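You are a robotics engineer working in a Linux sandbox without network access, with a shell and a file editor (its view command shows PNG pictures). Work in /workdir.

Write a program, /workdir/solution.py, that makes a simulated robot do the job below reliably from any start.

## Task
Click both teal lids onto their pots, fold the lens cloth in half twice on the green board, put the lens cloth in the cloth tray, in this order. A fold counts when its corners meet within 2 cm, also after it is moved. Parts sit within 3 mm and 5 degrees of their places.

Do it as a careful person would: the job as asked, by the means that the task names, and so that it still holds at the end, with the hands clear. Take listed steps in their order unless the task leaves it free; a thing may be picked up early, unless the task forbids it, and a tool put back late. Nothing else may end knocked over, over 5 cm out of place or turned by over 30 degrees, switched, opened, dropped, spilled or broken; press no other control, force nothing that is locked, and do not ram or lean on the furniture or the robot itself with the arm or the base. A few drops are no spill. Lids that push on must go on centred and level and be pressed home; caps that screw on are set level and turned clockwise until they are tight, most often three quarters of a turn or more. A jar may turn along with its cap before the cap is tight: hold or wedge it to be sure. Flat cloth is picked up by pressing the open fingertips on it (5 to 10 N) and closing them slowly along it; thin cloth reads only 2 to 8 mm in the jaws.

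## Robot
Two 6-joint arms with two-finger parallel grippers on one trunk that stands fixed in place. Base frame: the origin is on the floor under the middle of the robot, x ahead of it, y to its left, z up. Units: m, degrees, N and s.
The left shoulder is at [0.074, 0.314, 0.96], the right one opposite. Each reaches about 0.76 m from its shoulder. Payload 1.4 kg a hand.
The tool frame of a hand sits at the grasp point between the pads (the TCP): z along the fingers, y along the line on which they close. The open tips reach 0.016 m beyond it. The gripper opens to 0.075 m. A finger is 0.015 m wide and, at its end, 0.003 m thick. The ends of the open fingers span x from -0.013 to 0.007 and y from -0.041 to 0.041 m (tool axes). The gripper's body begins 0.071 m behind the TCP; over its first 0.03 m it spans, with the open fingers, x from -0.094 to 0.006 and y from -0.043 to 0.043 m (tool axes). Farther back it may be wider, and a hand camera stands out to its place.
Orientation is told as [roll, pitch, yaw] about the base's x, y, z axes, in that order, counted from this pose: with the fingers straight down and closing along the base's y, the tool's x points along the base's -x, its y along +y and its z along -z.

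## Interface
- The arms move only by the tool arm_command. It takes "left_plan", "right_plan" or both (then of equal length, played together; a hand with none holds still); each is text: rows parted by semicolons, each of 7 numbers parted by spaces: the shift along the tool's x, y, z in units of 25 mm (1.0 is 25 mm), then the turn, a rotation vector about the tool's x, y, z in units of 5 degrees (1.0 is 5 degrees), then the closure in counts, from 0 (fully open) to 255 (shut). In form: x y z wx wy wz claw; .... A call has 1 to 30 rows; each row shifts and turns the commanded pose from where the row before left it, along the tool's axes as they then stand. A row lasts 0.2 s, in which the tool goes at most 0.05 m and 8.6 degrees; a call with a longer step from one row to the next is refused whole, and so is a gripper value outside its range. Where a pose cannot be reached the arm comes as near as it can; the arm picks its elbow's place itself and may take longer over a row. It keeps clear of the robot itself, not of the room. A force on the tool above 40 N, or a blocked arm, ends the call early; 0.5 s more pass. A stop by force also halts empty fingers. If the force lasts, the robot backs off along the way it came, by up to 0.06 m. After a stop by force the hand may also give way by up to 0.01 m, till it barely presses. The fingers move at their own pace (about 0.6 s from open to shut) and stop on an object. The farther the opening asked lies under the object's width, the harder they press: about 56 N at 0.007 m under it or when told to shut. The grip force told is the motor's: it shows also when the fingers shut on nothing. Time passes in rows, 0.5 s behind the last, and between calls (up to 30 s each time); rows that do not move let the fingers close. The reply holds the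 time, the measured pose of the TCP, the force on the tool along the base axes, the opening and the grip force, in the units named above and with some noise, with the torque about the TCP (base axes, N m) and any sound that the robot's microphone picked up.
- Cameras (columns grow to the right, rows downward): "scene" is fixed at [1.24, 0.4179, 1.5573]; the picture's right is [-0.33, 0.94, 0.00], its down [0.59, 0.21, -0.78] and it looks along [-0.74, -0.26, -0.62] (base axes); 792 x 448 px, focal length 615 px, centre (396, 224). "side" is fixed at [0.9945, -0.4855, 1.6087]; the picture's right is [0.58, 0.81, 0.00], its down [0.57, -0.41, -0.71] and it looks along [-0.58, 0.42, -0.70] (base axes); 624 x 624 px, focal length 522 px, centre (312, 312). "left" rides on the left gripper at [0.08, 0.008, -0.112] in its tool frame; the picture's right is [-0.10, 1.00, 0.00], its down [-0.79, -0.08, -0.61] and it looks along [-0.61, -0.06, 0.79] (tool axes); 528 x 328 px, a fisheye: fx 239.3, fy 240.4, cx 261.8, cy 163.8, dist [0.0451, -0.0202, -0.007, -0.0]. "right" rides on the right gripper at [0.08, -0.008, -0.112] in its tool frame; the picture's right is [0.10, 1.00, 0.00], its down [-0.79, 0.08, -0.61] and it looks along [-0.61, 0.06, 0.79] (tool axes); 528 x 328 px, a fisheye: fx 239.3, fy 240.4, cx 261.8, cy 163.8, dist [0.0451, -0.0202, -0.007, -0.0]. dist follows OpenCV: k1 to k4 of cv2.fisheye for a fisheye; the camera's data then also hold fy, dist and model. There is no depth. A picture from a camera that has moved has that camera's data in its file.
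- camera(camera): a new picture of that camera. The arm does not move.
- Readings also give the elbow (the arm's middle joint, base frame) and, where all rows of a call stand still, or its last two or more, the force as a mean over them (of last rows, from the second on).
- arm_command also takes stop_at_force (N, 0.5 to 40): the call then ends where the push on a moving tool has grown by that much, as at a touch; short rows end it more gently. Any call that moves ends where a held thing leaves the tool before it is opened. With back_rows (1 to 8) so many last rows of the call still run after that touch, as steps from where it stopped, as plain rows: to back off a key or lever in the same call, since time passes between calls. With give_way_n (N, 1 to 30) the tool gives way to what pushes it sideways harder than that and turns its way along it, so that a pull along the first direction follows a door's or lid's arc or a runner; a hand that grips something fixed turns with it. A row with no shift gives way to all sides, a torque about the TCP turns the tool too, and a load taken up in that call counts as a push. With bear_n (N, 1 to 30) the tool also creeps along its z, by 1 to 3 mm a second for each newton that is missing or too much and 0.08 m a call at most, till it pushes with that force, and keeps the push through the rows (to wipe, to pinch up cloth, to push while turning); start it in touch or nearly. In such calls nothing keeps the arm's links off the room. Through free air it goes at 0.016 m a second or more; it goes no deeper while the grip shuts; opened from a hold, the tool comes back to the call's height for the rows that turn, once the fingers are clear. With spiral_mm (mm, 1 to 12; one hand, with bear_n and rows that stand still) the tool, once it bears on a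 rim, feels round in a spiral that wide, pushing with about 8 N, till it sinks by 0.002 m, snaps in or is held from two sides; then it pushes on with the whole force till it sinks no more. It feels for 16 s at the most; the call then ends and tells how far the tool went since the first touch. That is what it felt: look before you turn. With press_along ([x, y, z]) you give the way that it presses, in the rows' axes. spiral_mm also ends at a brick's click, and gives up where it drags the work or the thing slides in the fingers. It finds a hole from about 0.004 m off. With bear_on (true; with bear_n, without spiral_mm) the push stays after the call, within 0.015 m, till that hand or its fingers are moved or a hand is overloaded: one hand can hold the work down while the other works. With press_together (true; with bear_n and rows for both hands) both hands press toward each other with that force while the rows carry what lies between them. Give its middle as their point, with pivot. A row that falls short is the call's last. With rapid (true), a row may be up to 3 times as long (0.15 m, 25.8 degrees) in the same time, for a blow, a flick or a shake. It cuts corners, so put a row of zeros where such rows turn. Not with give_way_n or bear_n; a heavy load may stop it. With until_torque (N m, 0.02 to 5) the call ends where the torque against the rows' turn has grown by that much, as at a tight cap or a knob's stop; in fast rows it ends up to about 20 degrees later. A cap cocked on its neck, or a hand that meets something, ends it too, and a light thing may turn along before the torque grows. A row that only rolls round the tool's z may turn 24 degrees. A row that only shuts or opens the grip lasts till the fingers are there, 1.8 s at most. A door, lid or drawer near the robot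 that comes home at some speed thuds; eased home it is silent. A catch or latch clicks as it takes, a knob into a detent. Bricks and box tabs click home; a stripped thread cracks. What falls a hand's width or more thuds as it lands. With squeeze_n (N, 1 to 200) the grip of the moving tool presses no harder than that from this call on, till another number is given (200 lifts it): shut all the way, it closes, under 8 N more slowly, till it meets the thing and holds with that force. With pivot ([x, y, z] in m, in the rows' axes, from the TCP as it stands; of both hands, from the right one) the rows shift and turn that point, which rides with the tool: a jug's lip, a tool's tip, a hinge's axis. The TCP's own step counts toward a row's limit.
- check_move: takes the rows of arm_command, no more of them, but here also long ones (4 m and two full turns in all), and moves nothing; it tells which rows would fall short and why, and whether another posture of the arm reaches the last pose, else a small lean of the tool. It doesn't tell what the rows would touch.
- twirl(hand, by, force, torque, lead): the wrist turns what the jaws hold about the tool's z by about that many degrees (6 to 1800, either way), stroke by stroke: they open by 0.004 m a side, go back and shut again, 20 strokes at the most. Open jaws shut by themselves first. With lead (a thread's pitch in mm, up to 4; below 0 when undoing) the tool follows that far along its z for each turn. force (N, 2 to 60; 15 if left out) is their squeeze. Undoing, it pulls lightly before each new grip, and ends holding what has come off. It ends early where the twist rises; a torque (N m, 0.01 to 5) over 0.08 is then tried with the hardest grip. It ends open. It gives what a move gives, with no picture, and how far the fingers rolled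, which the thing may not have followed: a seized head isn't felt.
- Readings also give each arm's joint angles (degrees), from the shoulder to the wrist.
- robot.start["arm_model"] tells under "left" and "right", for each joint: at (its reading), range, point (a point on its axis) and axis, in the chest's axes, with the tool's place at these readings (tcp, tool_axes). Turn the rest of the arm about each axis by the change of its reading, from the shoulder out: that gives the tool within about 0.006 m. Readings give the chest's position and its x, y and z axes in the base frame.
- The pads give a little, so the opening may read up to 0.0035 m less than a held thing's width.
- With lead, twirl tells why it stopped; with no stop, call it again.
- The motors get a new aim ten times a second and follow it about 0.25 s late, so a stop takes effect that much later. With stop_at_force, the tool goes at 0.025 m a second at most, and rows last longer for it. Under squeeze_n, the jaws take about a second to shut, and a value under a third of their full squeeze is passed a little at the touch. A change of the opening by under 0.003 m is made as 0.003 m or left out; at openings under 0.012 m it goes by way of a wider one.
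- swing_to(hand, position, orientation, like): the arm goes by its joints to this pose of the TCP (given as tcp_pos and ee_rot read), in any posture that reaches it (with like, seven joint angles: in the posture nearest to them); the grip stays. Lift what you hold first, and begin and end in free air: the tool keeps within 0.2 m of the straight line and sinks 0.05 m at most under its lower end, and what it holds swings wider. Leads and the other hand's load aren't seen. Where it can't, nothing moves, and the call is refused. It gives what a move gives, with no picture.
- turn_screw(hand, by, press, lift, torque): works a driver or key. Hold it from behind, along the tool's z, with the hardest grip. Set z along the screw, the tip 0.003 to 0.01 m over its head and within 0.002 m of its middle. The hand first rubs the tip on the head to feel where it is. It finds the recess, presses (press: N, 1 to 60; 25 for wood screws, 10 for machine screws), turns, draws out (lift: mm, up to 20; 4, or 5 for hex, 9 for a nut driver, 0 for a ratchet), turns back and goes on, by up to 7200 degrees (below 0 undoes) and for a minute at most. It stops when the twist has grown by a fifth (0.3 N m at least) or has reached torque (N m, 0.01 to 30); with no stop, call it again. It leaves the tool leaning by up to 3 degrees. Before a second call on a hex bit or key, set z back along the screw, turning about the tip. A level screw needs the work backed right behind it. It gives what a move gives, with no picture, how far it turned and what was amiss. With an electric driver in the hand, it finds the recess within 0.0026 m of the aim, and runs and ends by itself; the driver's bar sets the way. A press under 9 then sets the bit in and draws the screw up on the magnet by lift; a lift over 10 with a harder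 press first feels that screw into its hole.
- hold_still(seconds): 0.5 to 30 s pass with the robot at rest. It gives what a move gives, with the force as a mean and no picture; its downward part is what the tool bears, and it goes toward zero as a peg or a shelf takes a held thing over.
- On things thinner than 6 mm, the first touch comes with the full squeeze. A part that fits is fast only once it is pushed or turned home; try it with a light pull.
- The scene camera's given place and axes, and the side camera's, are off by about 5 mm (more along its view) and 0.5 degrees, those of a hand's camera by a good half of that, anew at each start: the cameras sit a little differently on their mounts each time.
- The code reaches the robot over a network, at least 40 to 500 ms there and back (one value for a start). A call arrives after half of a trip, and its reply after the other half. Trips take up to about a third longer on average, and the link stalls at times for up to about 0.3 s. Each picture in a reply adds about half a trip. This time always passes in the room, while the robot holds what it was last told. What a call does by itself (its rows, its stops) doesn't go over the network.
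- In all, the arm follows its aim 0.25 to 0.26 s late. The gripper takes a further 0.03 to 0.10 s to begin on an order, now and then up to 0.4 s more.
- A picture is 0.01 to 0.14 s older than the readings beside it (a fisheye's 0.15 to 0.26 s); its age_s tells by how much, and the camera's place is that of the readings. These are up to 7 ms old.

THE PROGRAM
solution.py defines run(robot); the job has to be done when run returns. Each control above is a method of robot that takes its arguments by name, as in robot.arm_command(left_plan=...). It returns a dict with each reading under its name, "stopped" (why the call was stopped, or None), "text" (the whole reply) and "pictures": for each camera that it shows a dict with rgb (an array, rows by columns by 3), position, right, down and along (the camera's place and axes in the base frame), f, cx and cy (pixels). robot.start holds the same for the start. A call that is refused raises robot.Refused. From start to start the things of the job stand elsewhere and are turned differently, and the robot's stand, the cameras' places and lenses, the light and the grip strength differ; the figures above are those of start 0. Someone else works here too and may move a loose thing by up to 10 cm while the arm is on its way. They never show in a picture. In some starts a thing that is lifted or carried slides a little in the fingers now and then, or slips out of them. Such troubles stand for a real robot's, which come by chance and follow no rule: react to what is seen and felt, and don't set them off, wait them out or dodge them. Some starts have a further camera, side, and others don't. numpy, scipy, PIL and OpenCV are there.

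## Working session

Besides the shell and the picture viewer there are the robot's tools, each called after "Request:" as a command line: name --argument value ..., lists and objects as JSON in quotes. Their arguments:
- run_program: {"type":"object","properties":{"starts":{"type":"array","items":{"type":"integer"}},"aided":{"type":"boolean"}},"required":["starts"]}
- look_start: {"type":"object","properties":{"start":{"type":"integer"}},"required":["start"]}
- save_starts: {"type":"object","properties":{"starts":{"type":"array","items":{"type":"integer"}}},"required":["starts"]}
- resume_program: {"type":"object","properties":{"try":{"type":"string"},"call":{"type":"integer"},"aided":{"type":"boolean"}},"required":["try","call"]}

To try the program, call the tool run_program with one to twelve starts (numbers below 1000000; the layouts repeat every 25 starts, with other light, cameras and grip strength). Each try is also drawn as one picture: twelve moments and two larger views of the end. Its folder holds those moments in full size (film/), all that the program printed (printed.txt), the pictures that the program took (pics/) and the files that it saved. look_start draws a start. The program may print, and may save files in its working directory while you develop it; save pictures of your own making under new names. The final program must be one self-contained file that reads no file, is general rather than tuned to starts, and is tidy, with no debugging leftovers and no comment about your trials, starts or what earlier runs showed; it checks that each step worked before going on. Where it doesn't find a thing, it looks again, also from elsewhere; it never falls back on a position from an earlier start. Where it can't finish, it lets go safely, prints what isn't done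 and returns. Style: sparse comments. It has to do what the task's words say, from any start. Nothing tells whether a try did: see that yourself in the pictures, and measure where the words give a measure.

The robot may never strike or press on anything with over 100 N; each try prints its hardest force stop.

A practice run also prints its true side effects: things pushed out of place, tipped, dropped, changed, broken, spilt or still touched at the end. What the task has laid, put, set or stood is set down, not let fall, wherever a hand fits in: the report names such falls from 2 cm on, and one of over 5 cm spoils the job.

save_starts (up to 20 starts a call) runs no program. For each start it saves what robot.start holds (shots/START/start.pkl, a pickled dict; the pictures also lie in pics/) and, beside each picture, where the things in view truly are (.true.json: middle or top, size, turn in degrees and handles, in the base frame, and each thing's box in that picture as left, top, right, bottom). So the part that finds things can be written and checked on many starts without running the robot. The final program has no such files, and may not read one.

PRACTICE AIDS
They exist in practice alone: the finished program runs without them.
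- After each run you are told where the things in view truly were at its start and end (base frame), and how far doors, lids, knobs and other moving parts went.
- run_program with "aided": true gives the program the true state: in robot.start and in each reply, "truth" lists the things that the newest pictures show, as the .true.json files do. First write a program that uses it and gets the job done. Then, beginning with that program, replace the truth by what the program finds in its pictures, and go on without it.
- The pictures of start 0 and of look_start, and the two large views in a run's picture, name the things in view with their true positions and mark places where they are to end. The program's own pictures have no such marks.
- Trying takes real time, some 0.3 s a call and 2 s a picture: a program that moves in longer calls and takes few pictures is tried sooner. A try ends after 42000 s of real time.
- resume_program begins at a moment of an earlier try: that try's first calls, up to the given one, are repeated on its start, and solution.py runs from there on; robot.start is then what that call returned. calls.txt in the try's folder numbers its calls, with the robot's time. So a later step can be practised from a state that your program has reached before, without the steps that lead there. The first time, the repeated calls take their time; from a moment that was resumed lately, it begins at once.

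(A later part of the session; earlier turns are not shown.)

```bash
cd /workdir/dev && wc -l src/*.py && cat x && cat src/a_geo.py src/b_robot.py
```

```text
   328 src/a_geo.py
   266 src/b_robot.py
    81 src/base0.py
   363 src/c_lids.py
   346 src/c_old3.py
    28 src/cam0.py
    95 src/d_old2.py
   121 src/d_old4.py
   126 src/d_see.py
    77 src/dbg.py
    60 src/dbg_old2.py
    10 src/e_a.py
     7 src/e_b.py
    10 src/e_c.py
    17 src/e_cal.py
     9 src/e_cal2.py
    15 src/e_d.py
     5 src/e_d2.py
     5 src/e_l.py
    19 src/e_l2.py
     3 src/e_p.py
   104 src/e_p0.py
   171 src/e_q.py
   220 src/e_q_old.py
     7 src/e_s.py
     8 src/e_t.py
   441 src/f_cloth.py
   181 src/f_old.py
   230 src/f_old2.py
   401 src/f_old3.py
   451 src/f_old4.py
    47 src/x_util.py
  4252 total
#!/bin/bash
cd /workdir/dev; printf 'def run(robot):\n    global LIMIT\n    arms,board=begin(robot); cl=Cloth(arms,board); %s\n' "$1" > src/e_p.py; ./b $2 e_p.py
"""Click both lids onto their pots, spread and fold the lens cloth twice, and lay it in its tray."""
import re
from itertools import combinations

import cv2
import numpy as np
from scipy import ndimage
from scipy.optimize import least_squares
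from scipy.spatial.transform import Rotation

HANDS = ("left", "right")
OTHER = {"left": "right", "right": "left"}

# Sizes of the bench and of the things on it, in metres.
TABLE_Z = 0.750
BOARD_Z = 0.762
BOARD_HALF = np.array([0.17, 0.18])

# The arm's geometry; the fingertips are given in the tool frame.
BASE = {"left": np.array([0.06, 0.3, 0.96]), "right": np.array([0.06, -0.3, 0.96])}
SHOULDER, UPPER_ARM, FOREARM, WRIST, ELBOW_ZERO = 0.02, 0.264, 0.2522, 0.074, 13.77
TOOL = np.array([0.044, 0.0, 0.1667])
TIP = np.array([-0.003, 0.0, 0.016])
FULL_WIDTH = 0.075
STIFFNESS = np.array([80, 80, 80, 10, 10, 10])  # N m a radian

UP = np.array([0.0, 0.0, 1.0])
DOWN = np.diag([-1.0, 1.0, -1.0])


class Trouble(Exception):
    """A step could not be done."""


# ---------------------------------------------------------------- geometry

def vec(*values):
    return np.array(values, float)


def norm(v):
    return np.linalg.norm(v, axis=-1)


def unit(v):
    v = np.asarray(v, float)
    return v / (norm(v)[..., None] + 1e-12)


def at(xy, z):
    return vec(xy[0], xy[1], z)


def across(v):
    return vec(-v[1], v[0])


def bearing(v):
    return np.degrees(np.arctan2(v[1], v[0]))


def toward(degrees):
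    return vec(np.cos(np.radians(degrees)), np.sin(np.radians(degrees)))


def wrap(degrees, period=360):
    return (degrees + period / 2) % period - period / 2


def rot_exp(v):
    return Rotation.from_rotvec(v).as_matrix()


def rot_log(R):
    return Rotation.from_matrix(R).as_rotvec()


def rot_x(degrees):
    c, s = toward(degrees)
    return np.array([[1, 0, 0], [0, c, -s], [0, s, c]])


def rot_y(degrees):
    c, s = toward(degrees)
    return np.array([[c, 0, s], [0, 1, 0], [-s, 0, c]])


def rot_z(degrees):
    c, s = toward(degrees)
    return np.array([[c, -s, 0], [s, c, 0], [0, 0, 1]])


def nearest_rotation(M):
    u, _, v = np.linalg.svd(np.asarray(M, float))
    return u @ v


def aim(yaw, tilt=0.0):
    """Tool axes with level jaws, the fingers leaning by tilt from straight down toward yaw."""
    return rot_z(yaw) @ rot_y(-tilt) @ DOWN


def heading(hand, p):
    return bearing(np.asarray(p)[:2] - BASE[hand][:2])


def forward(hand, q):
    """TCP pose for the joints (heading, shoulder, elbow, pitch, side, roll), and the links' ends."""
    joints = [vec(SHOULDER, 0, 0)]
    for length, angle in ((UPPER_ARM, q[1]), (FOREARM, q[1] + q[2] - ELBOW_ZERO), (WRIST, q[1] + q[2] + q[3])):
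        c, s = toward(angle)
        joints.append(joints[-1] + length * vec(s, 0, c))
    turn = rot_z(q[0])
    joints = BASE[hand] + np.array(joints) @ turn.T
    R = turn @ rot_y(q[1] + q[2] + q[3] - 180) @ rot_x(q[4]) @ rot_z(-q[5]) @ DOWN
    return joints[-1] + R @ TOOL, R, joints


def inverse(hand, p, R):
    """Joints for a TCP pose, and how much farther the arm could stretch."""
    w = p - R @ TOOL - BASE[hand]
    turn = np.arctan2(w[1], w[0])
    out, side = vec(np.cos(turn), np.sin(turn), 0), vec(-np.sin(turn), np.cos(turn), 0)
    pitch = np.arctan2(R[:, 2] @ out, R[2, 2]) % (2 * np.pi)
    lean = np.arcsin(np.clip(R[:, 2] @ side, -1, 1))
    r, u = w @ out - SHOULDER - WRIST * np.sin(pitch), w[2] - WRIST * np.cos(pitch)
    span = np.hypot(r, u)
    bend = np.arccos(np.clip((span ** 2 - UPPER_ARM ** 2 - FOREARM ** 2) / (2 * UPPER_ARM * FOREARM), -1, 1))
    shoulder = np.arctan2(r, u) - np.arctan2(FOREARM * np.sin(bend), UPPER_ARM + FOREARM * np.cos(bend))
    axis = UP * np.sin(pitch) - out * np.cos(pitch)
    roll = np.arctan2(R[:, 1] @ axis, -R[:, 0] @ axis)
    q = np.degrees([turn, shoulder, bend, pitch - shoulder - bend, lean, roll])
    return q + vec(0, 0, ELBOW_ZERO, -ELBOW_ZERO, 0, 0), UPPER_ARM + FOREARM - span


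def leeway(hand, p, R):
    """Least distance from a limit of the arm, in degrees or millimetres; below 0 is out of reach."""
    q, slack = inverse(hand, p, R)
    return min(slack * 1000 - 15, 112 - q[1], 168 - q[2], 84 - abs(q[3]), 82 - abs(q[4]), 110 - abs(q[5]))


def with_tip_at(p, R):
    return p - R @ TIP, R


def pushing(hand, p, R, force):
    """The pose to ask of the soft joints so that fingertips resting in this pose push with that force."""
    if not np.any(force):
        return p, R
    q = inverse(hand, p, R)[0]
    tips = np.array([P + Q @ TIP for P, Q, _ in (forward(hand, q + d) for d in 0.01 * np.eye(7, 6))])
    levers = (tips[:6] - tips[6]) / np.radians(0.01)
    return forward(hand, q + np.degrees(levers @ force / STIFFNESS))[:2]


def between(a, b, t):
    return a[0] + (b[0] - a[0]) * t, a[1] @ rot_exp(rot_log(a[1].T @ b[1]) * t)


def rows_needed(a, b, step, turn):
    angle = np.degrees(norm(rot_log(a[1].T @ b[1])))
    return max(1, int(np.ceil(max(norm(b[0] - a[0]) / step, angle / turn))))


class ArmModel:
    """Maps what the motors read to where the hand and its camera truly are."""

    # Joint offsets (degrees), sag (degrees a metre of lever), camera shift (mm), camera turn (degrees).
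    USUAL = vec(0, 0, 0, 0, 0, 0, 1.8, 1.5, 2.2, 0, 0, 0, 0, 0, 0)
    SPREAD = vec(1.5, 1.5, 2, 3, 3, 4, 1, 1, 1, 2.5, 2.5, 2.5, 0.25, 0.25, 0.25)

    def __init__(self, hand, start):
        self.hand = hand
        self.errors = self.USUAL.copy()
        model, picture = start["arm_model"][hand], View(start["pictures"][hand])
        p, R = np.add(model["tcp"], start["chest position"]), nearest_rotation(np.transpose(model["tool_axes"]))
        self.mount = R.T @ (picture.p - p), R.T @ picture.R

    def joint_errors(self, q):
        p, R, joints = forward(self.hand, q)
        out = toward(q[0])
        shoulder, elbow, wrist, load = (x[:2] @ out for x in (*joints[:3], p - 0.1 * R[:, 2]))
        levers = vec((elbow + load) / 2 - shoulder, load - elbow, load - wrist)
        return self.errors[:6] + np.r_[0, self.errors[6:9] * levers, 0, 0]

    def true(self, p, R):
        q = inverse(self.hand, p, R)[0]
        return forward(self.hand, q + self.joint_errors(q))[:2]

    def read(self, p, R):
        q = inverse(self.hand, p, R)[0]
        return forward(self.hand, q - self.joint_errors(q))[:2]

    def camera_mount(self):
        return self.mount[0] + self.errors[9:12] / 1000, rot_exp(np.radians(self.errors[12:])) @ self.mount[1]

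    def true_tool(self, camera_p, camera_R):
        R = camera_R @ self.mount[1].T
        return self.true(camera_p - R @ self.mount[0], R)

    def true_camera(self, camera_p, camera_R):
        p, R = self.true_tool(camera_p, camera_R)
        shift, turn = self.camera_mount()
        return p + R @ shift, R @ turn


# ---------------------------------------------------------------- pictures

class View:
    """A picture with its camera."""

    def __init__(self, picture):
        self.rgb = np.ascontiguousarray(picture["rgb"])
        self.height, self.width = self.rgb.shape[:2]
        self.p = np.array(picture["position"], float)
        self.R = nearest_rotation(np.transpose([picture["right"], picture["down"], picture["along"]]))
        self.told = self.p, self.R
        self.focal = vec(picture["f"], picture.get("fy", picture["f"]))
        self.centre = vec(picture["cx"], picture["cy"]) - 0.5
        self.fisheye = picture.get("model") == "fisheye"
        self.dist = np.array(picture.get("dist", np.zeros(4)), float)
        self.tool = None

    def bend(self, angle):
        q, k = angle * angle, self.dist
        return angle * (1 + q * (k[0] + q * (k[1] + q * (k[2] + q * k[3]))))

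    def pixel(self, points):
        X = (np.asarray(points, float) - self.p) @ self.R
        if not self.fisheye:
            return X[..., :2] / np.maximum(X[..., 2:], 1e-3) * self.focal + self.centre
        r = norm(X[..., :2]) + 1e-12
        scale = self.bend(np.minimum(np.arctan2(r, X[..., 2]), 1.45)) / r
        return X[..., :2] * scale[..., None] * self.focal + self.centre

    def own_rays(self, pixels):
        m = (np.asarray(pixels, float) - self.centre) / self.focal
        if not self.fisheye:
            return unit(np.concatenate([m, np.ones_like(m[..., :1])], -1))
        r = np.minimum(norm(m), 1.35) + 1e-12
        angle = r
        for _ in range(8):
            angle = angle + r - self.bend(angle)
        return np.concatenate([unit(m) * np.sin(angle)[..., None], np.cos(angle)[..., None]], -1)

    def rays(self, pixels):
        return self.own_rays(pixels) @ self.R.T

    def on_level(self, pixels, z):
        d = self.rays(pixels)
        return self.p + d * ((z - self.p[2]) / np.minimum(d[..., 2], -1e-3))[..., None]

    def inside(self, pixels, border=2):
        ok = np.all((pixels >= border) & (pixels <= vec(self.width, self.height) - 1 - border), -1)
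        return ok & (norm((pixels - self.centre) / self.focal) < 1.08) if self.fisheye else ok

    def sample(self, image, pixels):
        pixels = np.asarray(pixels)
        return ndimage.map_coordinates(image, [pixels[..., 1], pixels[..., 0]], order=1, mode="nearest")

    def smooth(self, sigma=0.7):
        return cv2.GaussianBlur(self.rgb.astype(np.float32), (0, 0), sigma)


def hues(image):
    """Log ratios of green to red and of blue to green."""
    logs = np.log(np.asarray(image, np.float32) + 6)
    return logs[..., 1] - logs[..., 0], logs[..., 2] - logs[..., 1]


class Plan:
    """A level grid on which pictures are redrawn as seen from straight above."""

    def __init__(self, low, high, cell):
        self.low, self.cell = np.asarray(low, float), cell
        self.shape = tuple(np.ceil((np.asarray(high) - self.low) / cell).astype(int)[::-1])
        self.xy = self.place(np.indices(self.shape)[::-1].transpose(1, 2, 0))

    def place(self, cells):
        return self.low + np.asarray(cells) * self.cell

    def index(self, xy):
        return (np.asarray(xy) - self.low) / self.cell

    def draw(self, view, image, z):
        pixels = view.pixel(np.dstack([self.xy, np.zeros(self.shape) + z])).astype(np.float32)
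        return cv2.remap(image, pixels, None, cv2.INTER_LINEAR), view.inside(pixels)


def blobs(mask, least):
    """Connected parts of a mask with at least so many cells, the largest first."""
    count, labels, stats, _ = cv2.connectedComponentsWithStats(mask.astype(np.uint8))
    order = sorted(range(1, count), key=lambda k: -stats[k, 4])
    return [labels == k for k in order if stats[k, 4] >= least]


def outline(mask):
    return max(cv2.findContours(mask.astype(np.uint8), cv2.RETR_EXTERNAL, cv2.CHAIN_APPROX_NONE)[0], key=len)[:, 0]


def disc(radius):
    return cv2.getStructuringElement(cv2.MORPH_ELLIPSE, (2 * radius + 1, 2 * radius + 1))


def opened(mask, radius):
    return cv2.morphologyEx(mask.astype(np.uint8), cv2.MORPH_OPEN, disc(radius)) > 0


def closed(mask, radius):
    return cv2.morphologyEx(mask.astype(np.uint8), cv2.MORPH_CLOSE, disc(radius)) > 0


def edge_points(view, mask, level, reach=4):
    """Sub-pixel outline of a mask where level falls, with the colours inside and outside of it."""
    points = outline(mask).astype(float)
    along = unit(np.roll(points, -4, 0) - np.roll(points, 4, 0))
    outward = np.c_[-along[:, 1], along[:, 0]]
    steps = np.arange(-reach, reach + 0.01, 0.25)
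    profile = view.sample(level, points[:, None] + steps[:, None] * outward[:, None])
    middle = (profile[:, :4].mean(1) + profile[:, -4:].mean(1)) / 2
    i, n = np.maximum((profile < middle[:, None]).argmax(1), 1), np.arange(len(points))
    part = np.clip((profile[n, i - 1] - middle) / (profile[n, i - 1] - profile[n, i] + 1e-9), 0, 1)
    points = points + outward * (steps[i - 1] + 0.25 * part)[:, None]
    image = view.smooth()
    inner, outer = (np.stack([view.sample(image[..., k], points + s * reach * outward) for k in range(3)], -1)
                    for s in (-1, 1))
    keep = view.inside(points, reach)
    return points[keep], inner[keep], outer[keep]


# ---------------------------------------------------------------- the robot

class Arms:
    """Moves the hands through true poses and takes pictures with corrected cameras."""

    def __init__(self, robot):
        self.robot = robot
        self.reply = robot.start
        self.models = {hand: ArmModel(hand, robot.start) for hand in HANDS}
        self.fixed = [name for name in robot.start["pictures"] if name not in HANDS]
        self.fixed_poses = {}
        self.asked = {hand: self.reading(hand) for hand in HANDS}
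        self.opening = {hand: FULL_WIDTH if self.width(hand) > 0.07 else 0.0 for hand in HANDS}
        self.push = {hand: np.zeros(3) for hand in HANDS}
        self.heard = ""

    def reading(self, hand):
        turn = Rotation.from_euler("xyz", self.reply[hand + "_ee_rot"], degrees=True).as_matrix()
        return np.array(self.reply[hand + "_tcp_pos"], float), turn @ DOWN

    def pose(self, hand):
        return self.models[hand].true(*self.reading(hand))

    def aimed(self, hand):
        return self.models[hand].true(*self.asked[hand])

    def tip(self, hand):
        p, R = self.pose(hand)
        return p + R @ TIP

    def width(self, hand):
        return self.reply[hand + "_width"]

    def force(self, hand):
        return np.array(self.reply.get(hand + "_mean force", self.reply[hand + "_force"]), float)

    def correct(self, name, view):
        if name in HANDS:
            view.tool = self.models[name].true_tool(*view.told)
            view.p, view.R = self.models[name].true_camera(*view.told)
        elif name in self.fixed_poses:
            view.p, view.R = self.fixed_poses[name]
        return view

    def look(self, name):
        if name in HANDS:
            # A picture is older than the readings beside it, so the soft arm has to come to rest first.
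            self.reply = self.robot.hold_still(seconds=0.7)
        return self.correct(name, View(self.robot.camera(camera=name)["pictures"][name]))

    def send(self, rows, **options):
        plans = {hand + "_plan": ";".join(
            " ".join(f"{v:.4f}" for v in np.r_[shift / 0.025, np.degrees(turn) / 5])
            + f" {round(255 * (1 - opening / FULL_WIDTH))}" for shift, turn, opening in steps)
            for hand, steps in rows.items()}
        self.reply = self.robot.arm_command(**plans, **options)
        self.heard += str(self.reply.get("heard", ""))
        short = [f"out of reach in {why}" for key, why in self.reply.items() if "out of reach" in key]
        stopped = self.reply["stopped"] or (short[0] if short else None)
        for hand, steps in rows.items():
            self.opening[hand] = steps[-1][2]
            if stopped:
                self.asked[hand], self.push[hand] = self.reading(hand), np.zeros(3)
        return stopped

    def follow(self, paths, skips=4, **options):
        """Play lists of (position, axes, opening), one row each; returns why it stopped, if it did."""
        now, steps = {hand: self.asked[hand] for hand in paths}, []
        for row in zip(*paths.values()):
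            ends = {hand: self.models[hand].read(*goal[:2]) for hand, goal in zip(paths, row)}
            count = max(rows_needed(now[hand], ends[hand], 0.049, 8.4) for hand in paths)
            steps += [{hand: (*between(now[hand], ends[hand], i / count), goal[2]) for hand, goal in zip(paths, row)}
                      for i in range(1, count + 1)]
            now = ends
        now = dict(self.asked)
        for first in range(0, len(steps), 30):
            rows = {hand: [] for hand in paths}
            for step in steps[first:first + 30]:
                for hand, (P, Q, opening) in step.items():
                    p, R = now[hand]
                    rows[hand].append((R.T @ (P - p), rot_log(R.T @ Q), opening))
                    now[hand] = P, Q
            stopped = self.send(rows, **options)
            if stopped: self.robot.say('STOP', stopped[:90], [self.width(h) for h in paths])  # DEBUG
            if not stopped:
                continue
            # The way goes on past a pose out of reach, and after a loose fold has dropped out of the jaws.
            short = stopped.startswith("out of reach")
            if short or "left the tool" in stopped and all(self.width(hand) > 0.0005 for hand in paths):
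                row = int(re.search(r"\d+", stopped)[0])
                rest = steps[first + (row + 2 if short else max(row - 1, 1)):] or steps[-1:] * (row + first < len(steps))
                if rest and skips:
                    return self.follow({hand: [(*self.models[hand].true(*step[hand][:2]), step[hand][2]) for step in rest]
                                        for hand in paths}, skips - 1, **options)
                if all(norm(steps[-1][hand][0] - self.reading(hand)[0]) < 0.015 for hand in paths):
                    return None
            return stopped
        for hand in paths:
            # The commanded pose is not told, so its estimate is drawn toward the readings.
            off = norm(now[hand][0] - self.reading(hand)[0]) + 1e-6
            self.asked[hand] = between(now[hand], self.reading(hand), max(0.25, 1 - 0.003 / off))
        return None

    def move(self, goals, step=0.04, turn=7.5, rest=0, **options):
        """Straight legs through goals, which hold for each hand a list of (position, axes[, opening])."""
        paths = {hand: [] for hand in goals}
        now = {hand: (*self.aimed(hand), self.opening[hand]) for hand in goals}
        for leg in zip(*goals.values()):
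            count = max(rows_needed(now[hand], goal, step, turn) for hand, goal in zip(goals, leg))
            for hand, goal in zip(goals, leg):
                opening = goal[2] if len(goal) > 2 else now[hand][2]
                paths[hand] += [(*between(now[hand], goal, i / count), opening) for i in range(1, count + 1)]
                now[hand] = (goal[0], goal[1], opening)
        return self.follow({hand: path + path[-1:] * rest for hand, path in paths.items()}, **options)

    def go(self, hand, *goals, **options):
        return self.move({hand: goals}, **options)

    def settle(self, goals, within=0.001, tries=3):
        """Make up for what the soft joints leave the hands short of their poses."""
        for _ in range(tries):
            rows = {}
            for hand, goal in goals.items():
                (p, R), (P, Q) = self.reading(hand), self.models[hand].read(*goal[:2])
                shift, turn = R.T @ (P - p), rot_log(R.T @ Q)
                if within < norm(shift) < 0.03:
                    rows[hand] = [(0.85 * shift, 0.6 * turn.clip(-0.05, 0.05), self.opening[hand])]
            if not rows or self.send(rows):
                break
        for hand in goals:
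            self.asked[hand] = self.reading(hand)

    def grip(self, openings, rows=1, **options):
        """Change the openings evenly over so many rows, with the arms still."""
        still = np.zeros(3)
        return self.send({hand: [(still, still, w) for w in np.linspace(self.opening[hand], width, rows + 1)[1:]]
                          for hand, width in openings.items()}, **options)

    def press(self, forces, pace=1.5, rest=1):
        """Change the force with which fingertips push on what they touch, by pace newtons a row."""
        forces = {hand: np.zeros(3) + force for hand, force in forces.items()}
        count = min(28, 1 + int(max(norm(force - self.push[hand]) for hand, force in forces.items()) / pace))
        rows = {}
        for hand, force in forces.items():
            ramp = list(np.linspace(self.push[hand], force, count + 1)) + [force] * rest
            poses = [pushing(hand, *self.asked[hand], f) for f in ramp]
            rows[hand] = [(R.T @ (P - p), rot_log(R.T @ Q), self.opening[hand])
                          for (p, R), (P, Q) in zip(poses, poses[1:])]
            self.push[hand] = force
        return self.send(rows)

    def relax(self, *hands):
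        self.press({hand: 0 for hand in hands}, pace=4, rest=0)
        self.asked.update({hand: self.reading(hand) for hand in hands})

    def swing(self, goals, rest=0):
        """Go to poses along straight lines in the joints, which keeps within their ranges."""
        joints = {hand: (inverse(hand, *self.aimed(hand))[0], inverse(hand, *goal[:2])[0])
                  for hand, goal in goals.items()}

        def sweep(count):
            return {hand: [forward(hand, a + (b - a) * t)[:2] for t in np.linspace(0, 1, count + 1)]
                    for hand, (a, b) in joints.items()}

        paths = sweep(max(rows_needed(a, b, 0.045 / 8, 7.8 / 8)
                          for path in sweep(8).values() for a, b in zip(path, path[1:])))
        openings = {hand: goal[2] if len(goal) > 2 else self.opening[hand] for hand, goal in goals.items()}
        return self.follow({hand: [(*pose, openings[hand]) for pose in path[1:] + path[-1:] * rest]
                            for hand, path in paths.items()})

    def park(self, *hands):
        """Draw hands back beside the trunk, out of the cameras' way."""
        self.swing({hand: forward(hand, vec(25 if hand == "left" else -25, -22, 118, 58, 0, 0))[:2] for hand in hands})


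# ---------------------------------------------------------------- the board and calibration

BENCH = Plan((0.2, -0.8), (0.9, 0.85), 0.003)


class Board:
    half = BOARD_HALF

    def __init__(self, centre, yaw):
        self.centre, self.yaw = np.asarray(centre, float), yaw

    def local(self, xy):
        return (np.asarray(xy)[..., :2] - self.centre) @ rot_z(self.yaw)[:2, :2]

    def place(self, local):
        return self.centre + np.asarray(local) @ rot_z(self.yaw)[:2, :2].T

    def beyond(self, xy):
        return (np.abs(self.local(xy)) - self.half).max(-1)

    def height(self, xy):
        return np.where(self.beyond(xy) < 0, BOARD_Z, TABLE_Z)

    def misfit(self, p, rays):
        """Angles by which rays from p miss the board's edge."""
        steep = np.maximum(-rays[:, 2], 0.05)
        reach = (p[2] - BOARD_Z) / steep
        return self.beyond(p + rays * reach[:, None]) / reach * np.sqrt(steep)


def rough_board(view):
    image, seen = BENCH.draw(view, view.smooth(), BOARD_Z)
    for part in blobs(opened((hues(image)[0] > 0.09) & seen, 4), 0.06 / BENCH.cell ** 2):
        centre, size, angle = cv2.minAreaRect(outline(part))
        if np.all(np.abs(np.array(size) * BENCH.cell - 0.35) < 0.06):
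            return Board(BENCH.place(centre), wrap(angle, 90))
    return None


def board_edge(view, board):
    """Rays, in the camera's axes, to where the board's green top meets the wood."""
    image = view.smooth()
    grid = np.indices(image.shape[:2])[::-1].transpose(1, 2, 0)
    near = board.beyond(view.on_level(grid, BOARD_Z)) < 0.08
    parts = blobs(opened((hues(image)[0] > 0.08) & near, 1), 500)
    if not parts:
        return np.zeros((0, 3))
    points, inner, outer = edge_points(view, parts[0], image[..., 1] - image[..., 0])
    return view.own_rays(points[(hues(inner)[0] > 0.1) & (hues(outer)[0] < -0.09)][::3])


def calibrate(arms, board):
    """Fit the arms' and cameras' errors, and the board's place, to pictures of the board's edge."""
    postures = ((8, 25, 80, 62, -16, -55), (4, 12, 105, 35, -12, -65), (0, 40, 62, 62, 0, 0),
                (-4, 22, 96, 35, 5, 68), (-12, 8, 95, 54, 21, 50), (0, 16, 88, 62, -4, 0))
    shots = []
    for hand in ("right", "left"):
        mirror = vec(1, 1, 1, 1, 1, 1) if hand == "right" else vec(-1, 1, 1, 1, -1, -1)
        for posture in postures:
            q = mirror * posture + vec(heading(hand, board.centre), 0, 0, 0, 0, 0)
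            arms.swing({hand: forward(hand, q)[:2]}, rest=2)
            shots.append((hand, arms.look(hand)))
        arms.park(hand)
    fixed = [(name, arms.look(name)) for name in arms.fixed]
    edges = [board_edge(view, board) for _, view in shots + fixed]

    def unpack(x):
        for k, hand in enumerate(HANDS):
            arms.models[hand].errors = ArmModel.USUAL + ArmModel.SPREAD * x[3 + 15 * k:18 + 15 * k]
        for k, (name, view) in enumerate(fixed):
            shift, turn = x[33 + 6 * k:39 + 6 * k].reshape(2, 3)
            arms.fixed_poses[name] = (view.told[0] + view.told[1] @ (shift * vec(0.005, 0.005, 0.01)),
                                      rot_exp(np.radians(0.5 * turn)) @ view.told[1])
        return Board(board.centre + 0.02 * x[:2], board.yaw + 3 * x[2])

    def misfits(x):
        fitted = unpack(x)
        views = [arms.correct(name, view) for name, view in shots + fixed]
        return [fitted.misfit(view.p, rays @ view.R.T) * view.focal[0] for view, rays in zip(views, edges)]

    def cost(x, scale):
        pixels = np.concatenate(misfits(x))
        return np.r_[0.35 * np.sign(pixels) * scale * np.sqrt(np.log1p((pixels / scale) ** 2)), x]

    x = np.zeros(33 + 6 * len(fixed))
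    for scale in (12, 3, 1.2):
        x = least_squares(cost, x, args=(scale,), max_nfev=12, ftol=1e-3).x
    good = [len(m) > 30 and np.mean(np.abs(m) < 3) > 0.6 for m in misfits(x)]
    return unpack(x), all(sum(g for g, (name, _) in zip(good, shots) if name == hand) >= 5 for hand in HANDS)
```

```bash
cd /workdir/dev && cat src/d_see.py src/dbg.py
```

```text
# ---------------------------------------------------------------- seeing the cloth

SIDE = 0.32
TOP = Plan((0.2, -0.76), (0.86, 0.76), 0.002)


def cloth_map(view, board):
    """Cells of TOP that a picture shows as cloth, and those that it shows as bare board or wood."""
    beyond = board.beyond(TOP.xy)
    image, seen = TOP.draw(view, view.smooth(0.6), board.height(TOP.xy) + 0.002)
    r, g, b = image.transpose(2, 0, 1)
    tint = np.dstack([r - (g + b) / 2, 0.866 * (g - b)]) / (image.max(-1) + 8)[..., None]
    hue, strength = np.degrees(np.arctan2(tint[..., 1], tint[..., 0])), norm(tint)
    glare = r > 244
    warm = seen & (hue > 20) & (hue < 66) & (strength > 0.2)

    def usual(cells, otherwise):
        return np.median(tint[cells], 0) if cells.sum() > 200 else otherwise

    def off(colour, palest, deepest):
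        share = np.clip(tint @ colour / (colour @ colour), palest, deepest)
        return norm(tint - share[..., None] * colour)

    def blueness(t):
        return (1 - t[..., 0] - t[..., 1] / 1.732) / (1.01 - t[..., 0] + t[..., 1] / 1.732)

    wood = usual(warm & (beyond > 0.01) & (strength < np.quantile(strength[warm], 0.97)) & (
        np.abs(board.local(TOP.xy)[..., 0]) < 0.3), 0.38 * toward(36))
    yellow = usual(opened(warm & (hue > bearing(wood) + 4) & (strength > norm(wood) + 0.1), 2),
                   0.58 * toward(bearing(wood) + 11))
    from_cloth, from_wood = off(yellow, 0.55, 1.4), off(wood, 0.1, 1.7)
    on_board = (hue > 20) & (hue < 72) & (strength > 0.17)
    on_wood = (from_cloth < 0.09) & np.where(glare, blueness(tint) < blueness(0.6 * yellow + 0.4 * wood), from_cloth < from_wood)
    cloth = seen & np.where(beyond < -0.005, on_board, on_wood)
    cloth &= r > 0.4 * np.quantile(r[warm], 0.8)
    green = (hue > 80) & (strength > 0.1) & (beyond < 0.005) & (g > 40)
    return cloth, seen & ~cloth & (green | (from_wood < 0.06) & (r > 60) & (strength > 0.12) & (beyond > -0.005))


class Shape:
    """The cloth's outline from above; what any picture shows as bare is left out, and what none shows is as before."""

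    def __init__(self, maps, before=None):
        cloth, bare = (np.any(parts, 0) for parts in zip(*maps))
        if before is not None:
            cloth |= before.mask
        parts = blobs(opened(ndimage.binary_fill_holes(closed(opened(cloth & ~bare, 1), 2)), 2), 0.004 / TOP.cell ** 2)
        if not parts:
            raise Trouble("the cloth could not be found")
        self.mask = parts[0]
        self.area = self.mask.sum() * TOP.cell ** 2
        self.middle = TOP.xy[self.mask].mean(0)
        points = ndimage.gaussian_filter1d(TOP.place(outline(self.mask)), 1.2, axis=0, mode="wrap")[::-1]
        run = np.r_[0, np.cumsum(norm(np.diff(points, axis=0)))]
        self.rim = np.c_[tuple(np.interp(np.arange(0, run[-1], TOP.cell), run, points[:, k]) for k in (0, 1))]

    def depth(self, xy):
        """How far within the outline these places lie."""
        contour = self.rim.astype(np.float32)
        return np.array([cv2.pointPolygonTest(contour, tuple(map(float, p)), True) for p in np.reshape(xy, (-1, 2))])

    def along(self, index, length):
        return self.rim[int(round(index + length / TOP.cell)) % len(self.rim)]

    def tips(self):
        ahead, behind = (unit(np.roll(self.rim, k, 0) - self.rim) for k in (-12, 12))
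        convex = ahead[:, 0] * behind[:, 1] > ahead[:, 1] * behind[:, 0]
        sharp = np.where(convex, (ahead * behind).sum(1), -1)
        peaks = (sharp == ndimage.maximum_filter1d(sharp, 21, mode="wrap")) & (sharp > -0.7)
        return [Tip(self.rim, i) for i in np.flatnonzero(peaks)]

    def farthest(self, way):
        """The tip that lies farthest along that bearing, or the outline's end where it is blunt."""
        end = Tip(self.rim, np.argmax(self.rim @ toward(way)))
        return max(self.tips() + [end], key=lambda tip: tip.place @ toward(way) - 0.02 * (tip is end))


def fit_line(points):
    """A point of the line through these points, and its direction from the first to the last."""
    middle = points.mean(0)
    way = np.linalg.svd(points - middle, full_matrices=False)[2][0]
    return middle, way * np.sign(way @ (points[-1] - points[0]))


def meeting(a, b):
    return a[0] + a[1] * ((b[0] - a[0]) @ across(b[1])) / (a[1] @ across(b[1]) + 1e-9)


class Tip:
    """A point of the outline, with the ways its two edges leave it and how far they run straight."""

    def __init__(self, rim, index):
        self.index = index
        sides = [rim[(index + sense * np.arange(len(rim) // 2)) % len(rim)] for sense in (1, -1)]
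        lines = [fit_line(side[4:20]) for side in sides]
        self.ways = [line[1] for line in lines]
        self.angle = np.degrees(np.arccos(np.clip(self.ways[0] @ self.ways[1], -1, 1)))
        self.inward = unit(self.ways[0] + self.ways[1])
        self.place = meeting(*lines) if norm(meeting(*lines) - rim[index]) < 0.01 else rim[index]
        self.runs = [TOP.cell * next((k for k in range(8, len(side)) if np.abs(
            (side[3:k] - side[3]) @ across(unit(side[k] - side[3]))).max() > 0.003 + k * TOP.cell / 40), len(side))
            for side in sides]


class Box(Board):
    """The rectangle that fits most of an outline, with its yaw near the given one."""

    def __init__(self, rim, yaw):
        angle = cv2.minAreaRect((rim * 1000).astype(np.float32))[2]
        super().__init__((0, 0), yaw + wrap(angle - yaw, 90))
        low, high = self.local(rim).min(0), self.local(rim).max(0)

        def misses(x):
            self.centre, self.half, self.yaw = x[:2], x[2:4], 300 * x[4]
            return self.beyond(rim)

        guess = np.r_[self.place((low + high) / 2), (high - low) / 2 - 0.003, self.yaw / 300]
        self.ragged = np.quantile(np.abs(misses(least_squares(misses, guess, loss="soft_l1", f_scale=0.001).x)), 0.9)
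        self.rim = self.local(rim)

    def span(self, axis, part):
        """Size along an axis, measured that part of the way out along the other."""
        near = self.rim[np.abs(self.rim[:, 1 - axis] - part * self.half[1 - axis]) < 0.02, axis]
        return np.median(near[near > 0]) - np.median(near[near < 0]) if (near > 0).any() and (near < 0).any() else 0.0

import json as _json, pickle as _pickle, os as _os
LIMIT=520
class Spy:
    """Development only: logs calls, keeps the truth and the pictures."""
    def __init__(s,robot):
        s.r=robot; s.start=robot.start; s.Refused=robot.Refused; s.n=0; s.f=open('log.jsonl','w'); s.g=open('notes.txt','w'); s.truth={}; s.keep(robot.start); s.t=robot.start.get('time',0); s.p=open('pics.pkl','wb')
    def keep(s,r):
        new={}
        for t in r.get('truth') or []:
            if 'centre' in t: new.setdefault(t['name'],[]).append(t)
        s.truth.update(new)
    def say(s,*a): print(f'[{s.n}] t{round(s.t)}',*a,file=s.g,flush=True)
    def __getattr__(s,name):
        def f(**k):
            r=getattr(s.r,name)(**k); s.n+=1; s.keep(r); s.t=r.get('time',s.t)
            d={a:b for a,b in r.items() if a not in('pictures','text','truth')}; d['n']=s.n; d['call']=name
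            d['args']={a:(b if not a.endswith('_plan') else b.count(';')+1) for a,b in k.items()}
            d['truth']=[t for n in('lens cloth','teal lid','lens pad holder','green board','cloth tray') for t in s.truth.get(n,[])]
            s.f.write(_json.dumps(d,default=lambda o:np.asarray(o).tolist())+'\n'); s.f.flush()
            return r
        return f
    def lids(s): return [(mm(l['centre']),l['tilt']) for l in s.truth.get('teal lid',[])]
_look=Arms.look
def _keeping(arms,name):
    v=_look(arms,name); spy=arms.robot; d=dict(v.__dict__); d['rgb']=cv2.imencode('.jpg',v.rgb[...,::-1],[cv2.IMWRITE_JPEG_QUALITY,97,cv2.IMWRITE_JPEG_SAMPLING_FACTOR,cv2.IMWRITE_JPEG_SAMPLING_FACTOR_444])[1]
    _pickle.dump((spy.n,name,d),spy.p); spy.p.flush(); return v
Arms.look=_keeping
def mm(v): return np.round(np.asarray(v)*1000).astype(int).tolist()
def cloth_truth(spy): return (spy.truth.get('lens cloth') or [None])[0]
def say_hand(arms,h,t=''):
    r=arms.reply; arms.robot.say(t,h,'tip',mm(arms.tip(h)),'F',r.get(h+'_mean force',r[h+'_force']),'w',r[h+'_width'],r['stopped'] or '')
def log(cl,*a): cl.arms.robot.say('  ',*a)
def tipinfo(cl,tip,hand=None):
    c=cloth_truth(cl.arms.robot); s=f'tip{mm(cl.board.local(tip.place))} a{round(tip.angle)} runs{mm(tip.runs)}'
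    if c: d=norm(true_corners(cl)[:,:2]-cl.board.local(tip.place)); s+=f' c{d.argmin()}:{mm(d.min())}'
    return s+(f' dist{mm(norm(tip.place-cl.arms.tip(hand)[:2]))}' if hand else '')
def boxinfo(cl,b): return f'box{mm(2*b.half)} at{mm(cl.board.local(b.centre))} yaw{b.yaw-cl.board.yaw:.0f} rag{mm(b.ragged)} wx{mm([b.span(0,k) for k in(.6,-.6)])} wy{mm([b.span(1,k) for k in(.6,-.6)])}'
def true_corners(cl):
    spy=cl.arms.robot; P=np.array(cloth_truth(spy)['own_corners']); t=(spy.truth.get('green board') or [None])[0]; B=Board(t['centre'][:2],cl.board.yaw) if t else cl.board
    return np.c_[B.local(P),P[:,2]-BOARD_Z]
def note(cl,t,*more,cams=('scene',)):
    a=cl.arms; spy=a.robot
    if t in('hung','hang','laid','primed','SLIP','straddle','scoop'):
        for c in cams: a.look(c)
    c=cloth_truth(spy); x=''
    if c:
        P=true_corners(cl); k=np.argsort(P[:,1]); x=f"{mm(P[:,:2])}"
        if t in('half','primed','straddle'): x=f'pairs {mm(P[k[2]]-P[k[3]])} {mm(P[k[0]]-P[k[1]])} span {mm(P[k[2:],1].mean()-P[k[:2],1].mean())}'
        if t in('quarter','tray','hang','laid','scoop'): x=f'GAP {mm(norm(P[:,None]-P[None]).max())} rel {mm(P[:,:2]-P[:,:2].mean(0))}'
        x+=f" open {c['lies_open']} top {mm(c['top_z']-BOARD_Z)}"
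    spy.say(t,*more,x,*[f'{h[0]}:w{a.width(h)}' for h in cl.held])
def closeups(cl,b):
    a=cl.arms; K=at(b.place(b.half*(1,-1)),BOARD_Z)
    try: a.swing({'left':(*overhead(a,'left',K,.18),.075)}); a.look('left'); log(cl,'closeup')
    except Trouble: pass
def save_cal(arms,board,key):
    _os.makedirs('/workdir/dev/cal',exist_ok=True)
    _pickle.dump(({h:(m.errors,m.mount) for h,m in arms.models.items()},arms.fixed_poses,board.centre,board.yaw),open(f'/workdir/dev/cal/{key}.pkl','wb'))
def run_key(): return _os.path.basename(_os.getcwd()).split('start')[1].split('_')[0]
def load_cal(robot):
    sh=_pickle.load(open(f'/workdir/shots/{run_key()}/start.pkl','rb'))
    keep=robot.start; robot.start=sh; arms=Arms(robot); robot.start=keep
    if 'left_tcp_pos' not in keep: keep=robot.hold_still(seconds=0.5)
    arms.reply=keep; arms.asked={h:arms.reading(h) for h in HANDS}; arms.opening={h:(0.0 if keep[h+'_finger_force']>3 else min(FULL_WIDTH,arms.width(h))) for h in HANDS}
    m,arms.fixed_poses,c,y=_pickle.load(open(f'/workdir/dev/cal/{run_key()}.pkl','rb'))
    for h in HANDS: arms.models[h].errors,arms.models[h].mount=m[h]
    return arms,Board(c,y)
def begin(robot):
    spy=Spy(robot)
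    if _os.path.exists(f'/workdir/dev/cal/{run_key()}.pkl'):
        arms,board=load_cal(spy)
        if spy.start.get('time',1)==0: arms.park(*HANDS)
    else:
        arms=Arms(spy); board=rough_board(arms.look('scene')); arms.park(*HANDS); board,ok=calibrate(arms,board); spy.say('calibrated',ok); save_cal(arms,board,run_key())
    _pickle.dump((board.centre,board.yaw),open('board.pkl','wb'))
    return arms,board
```

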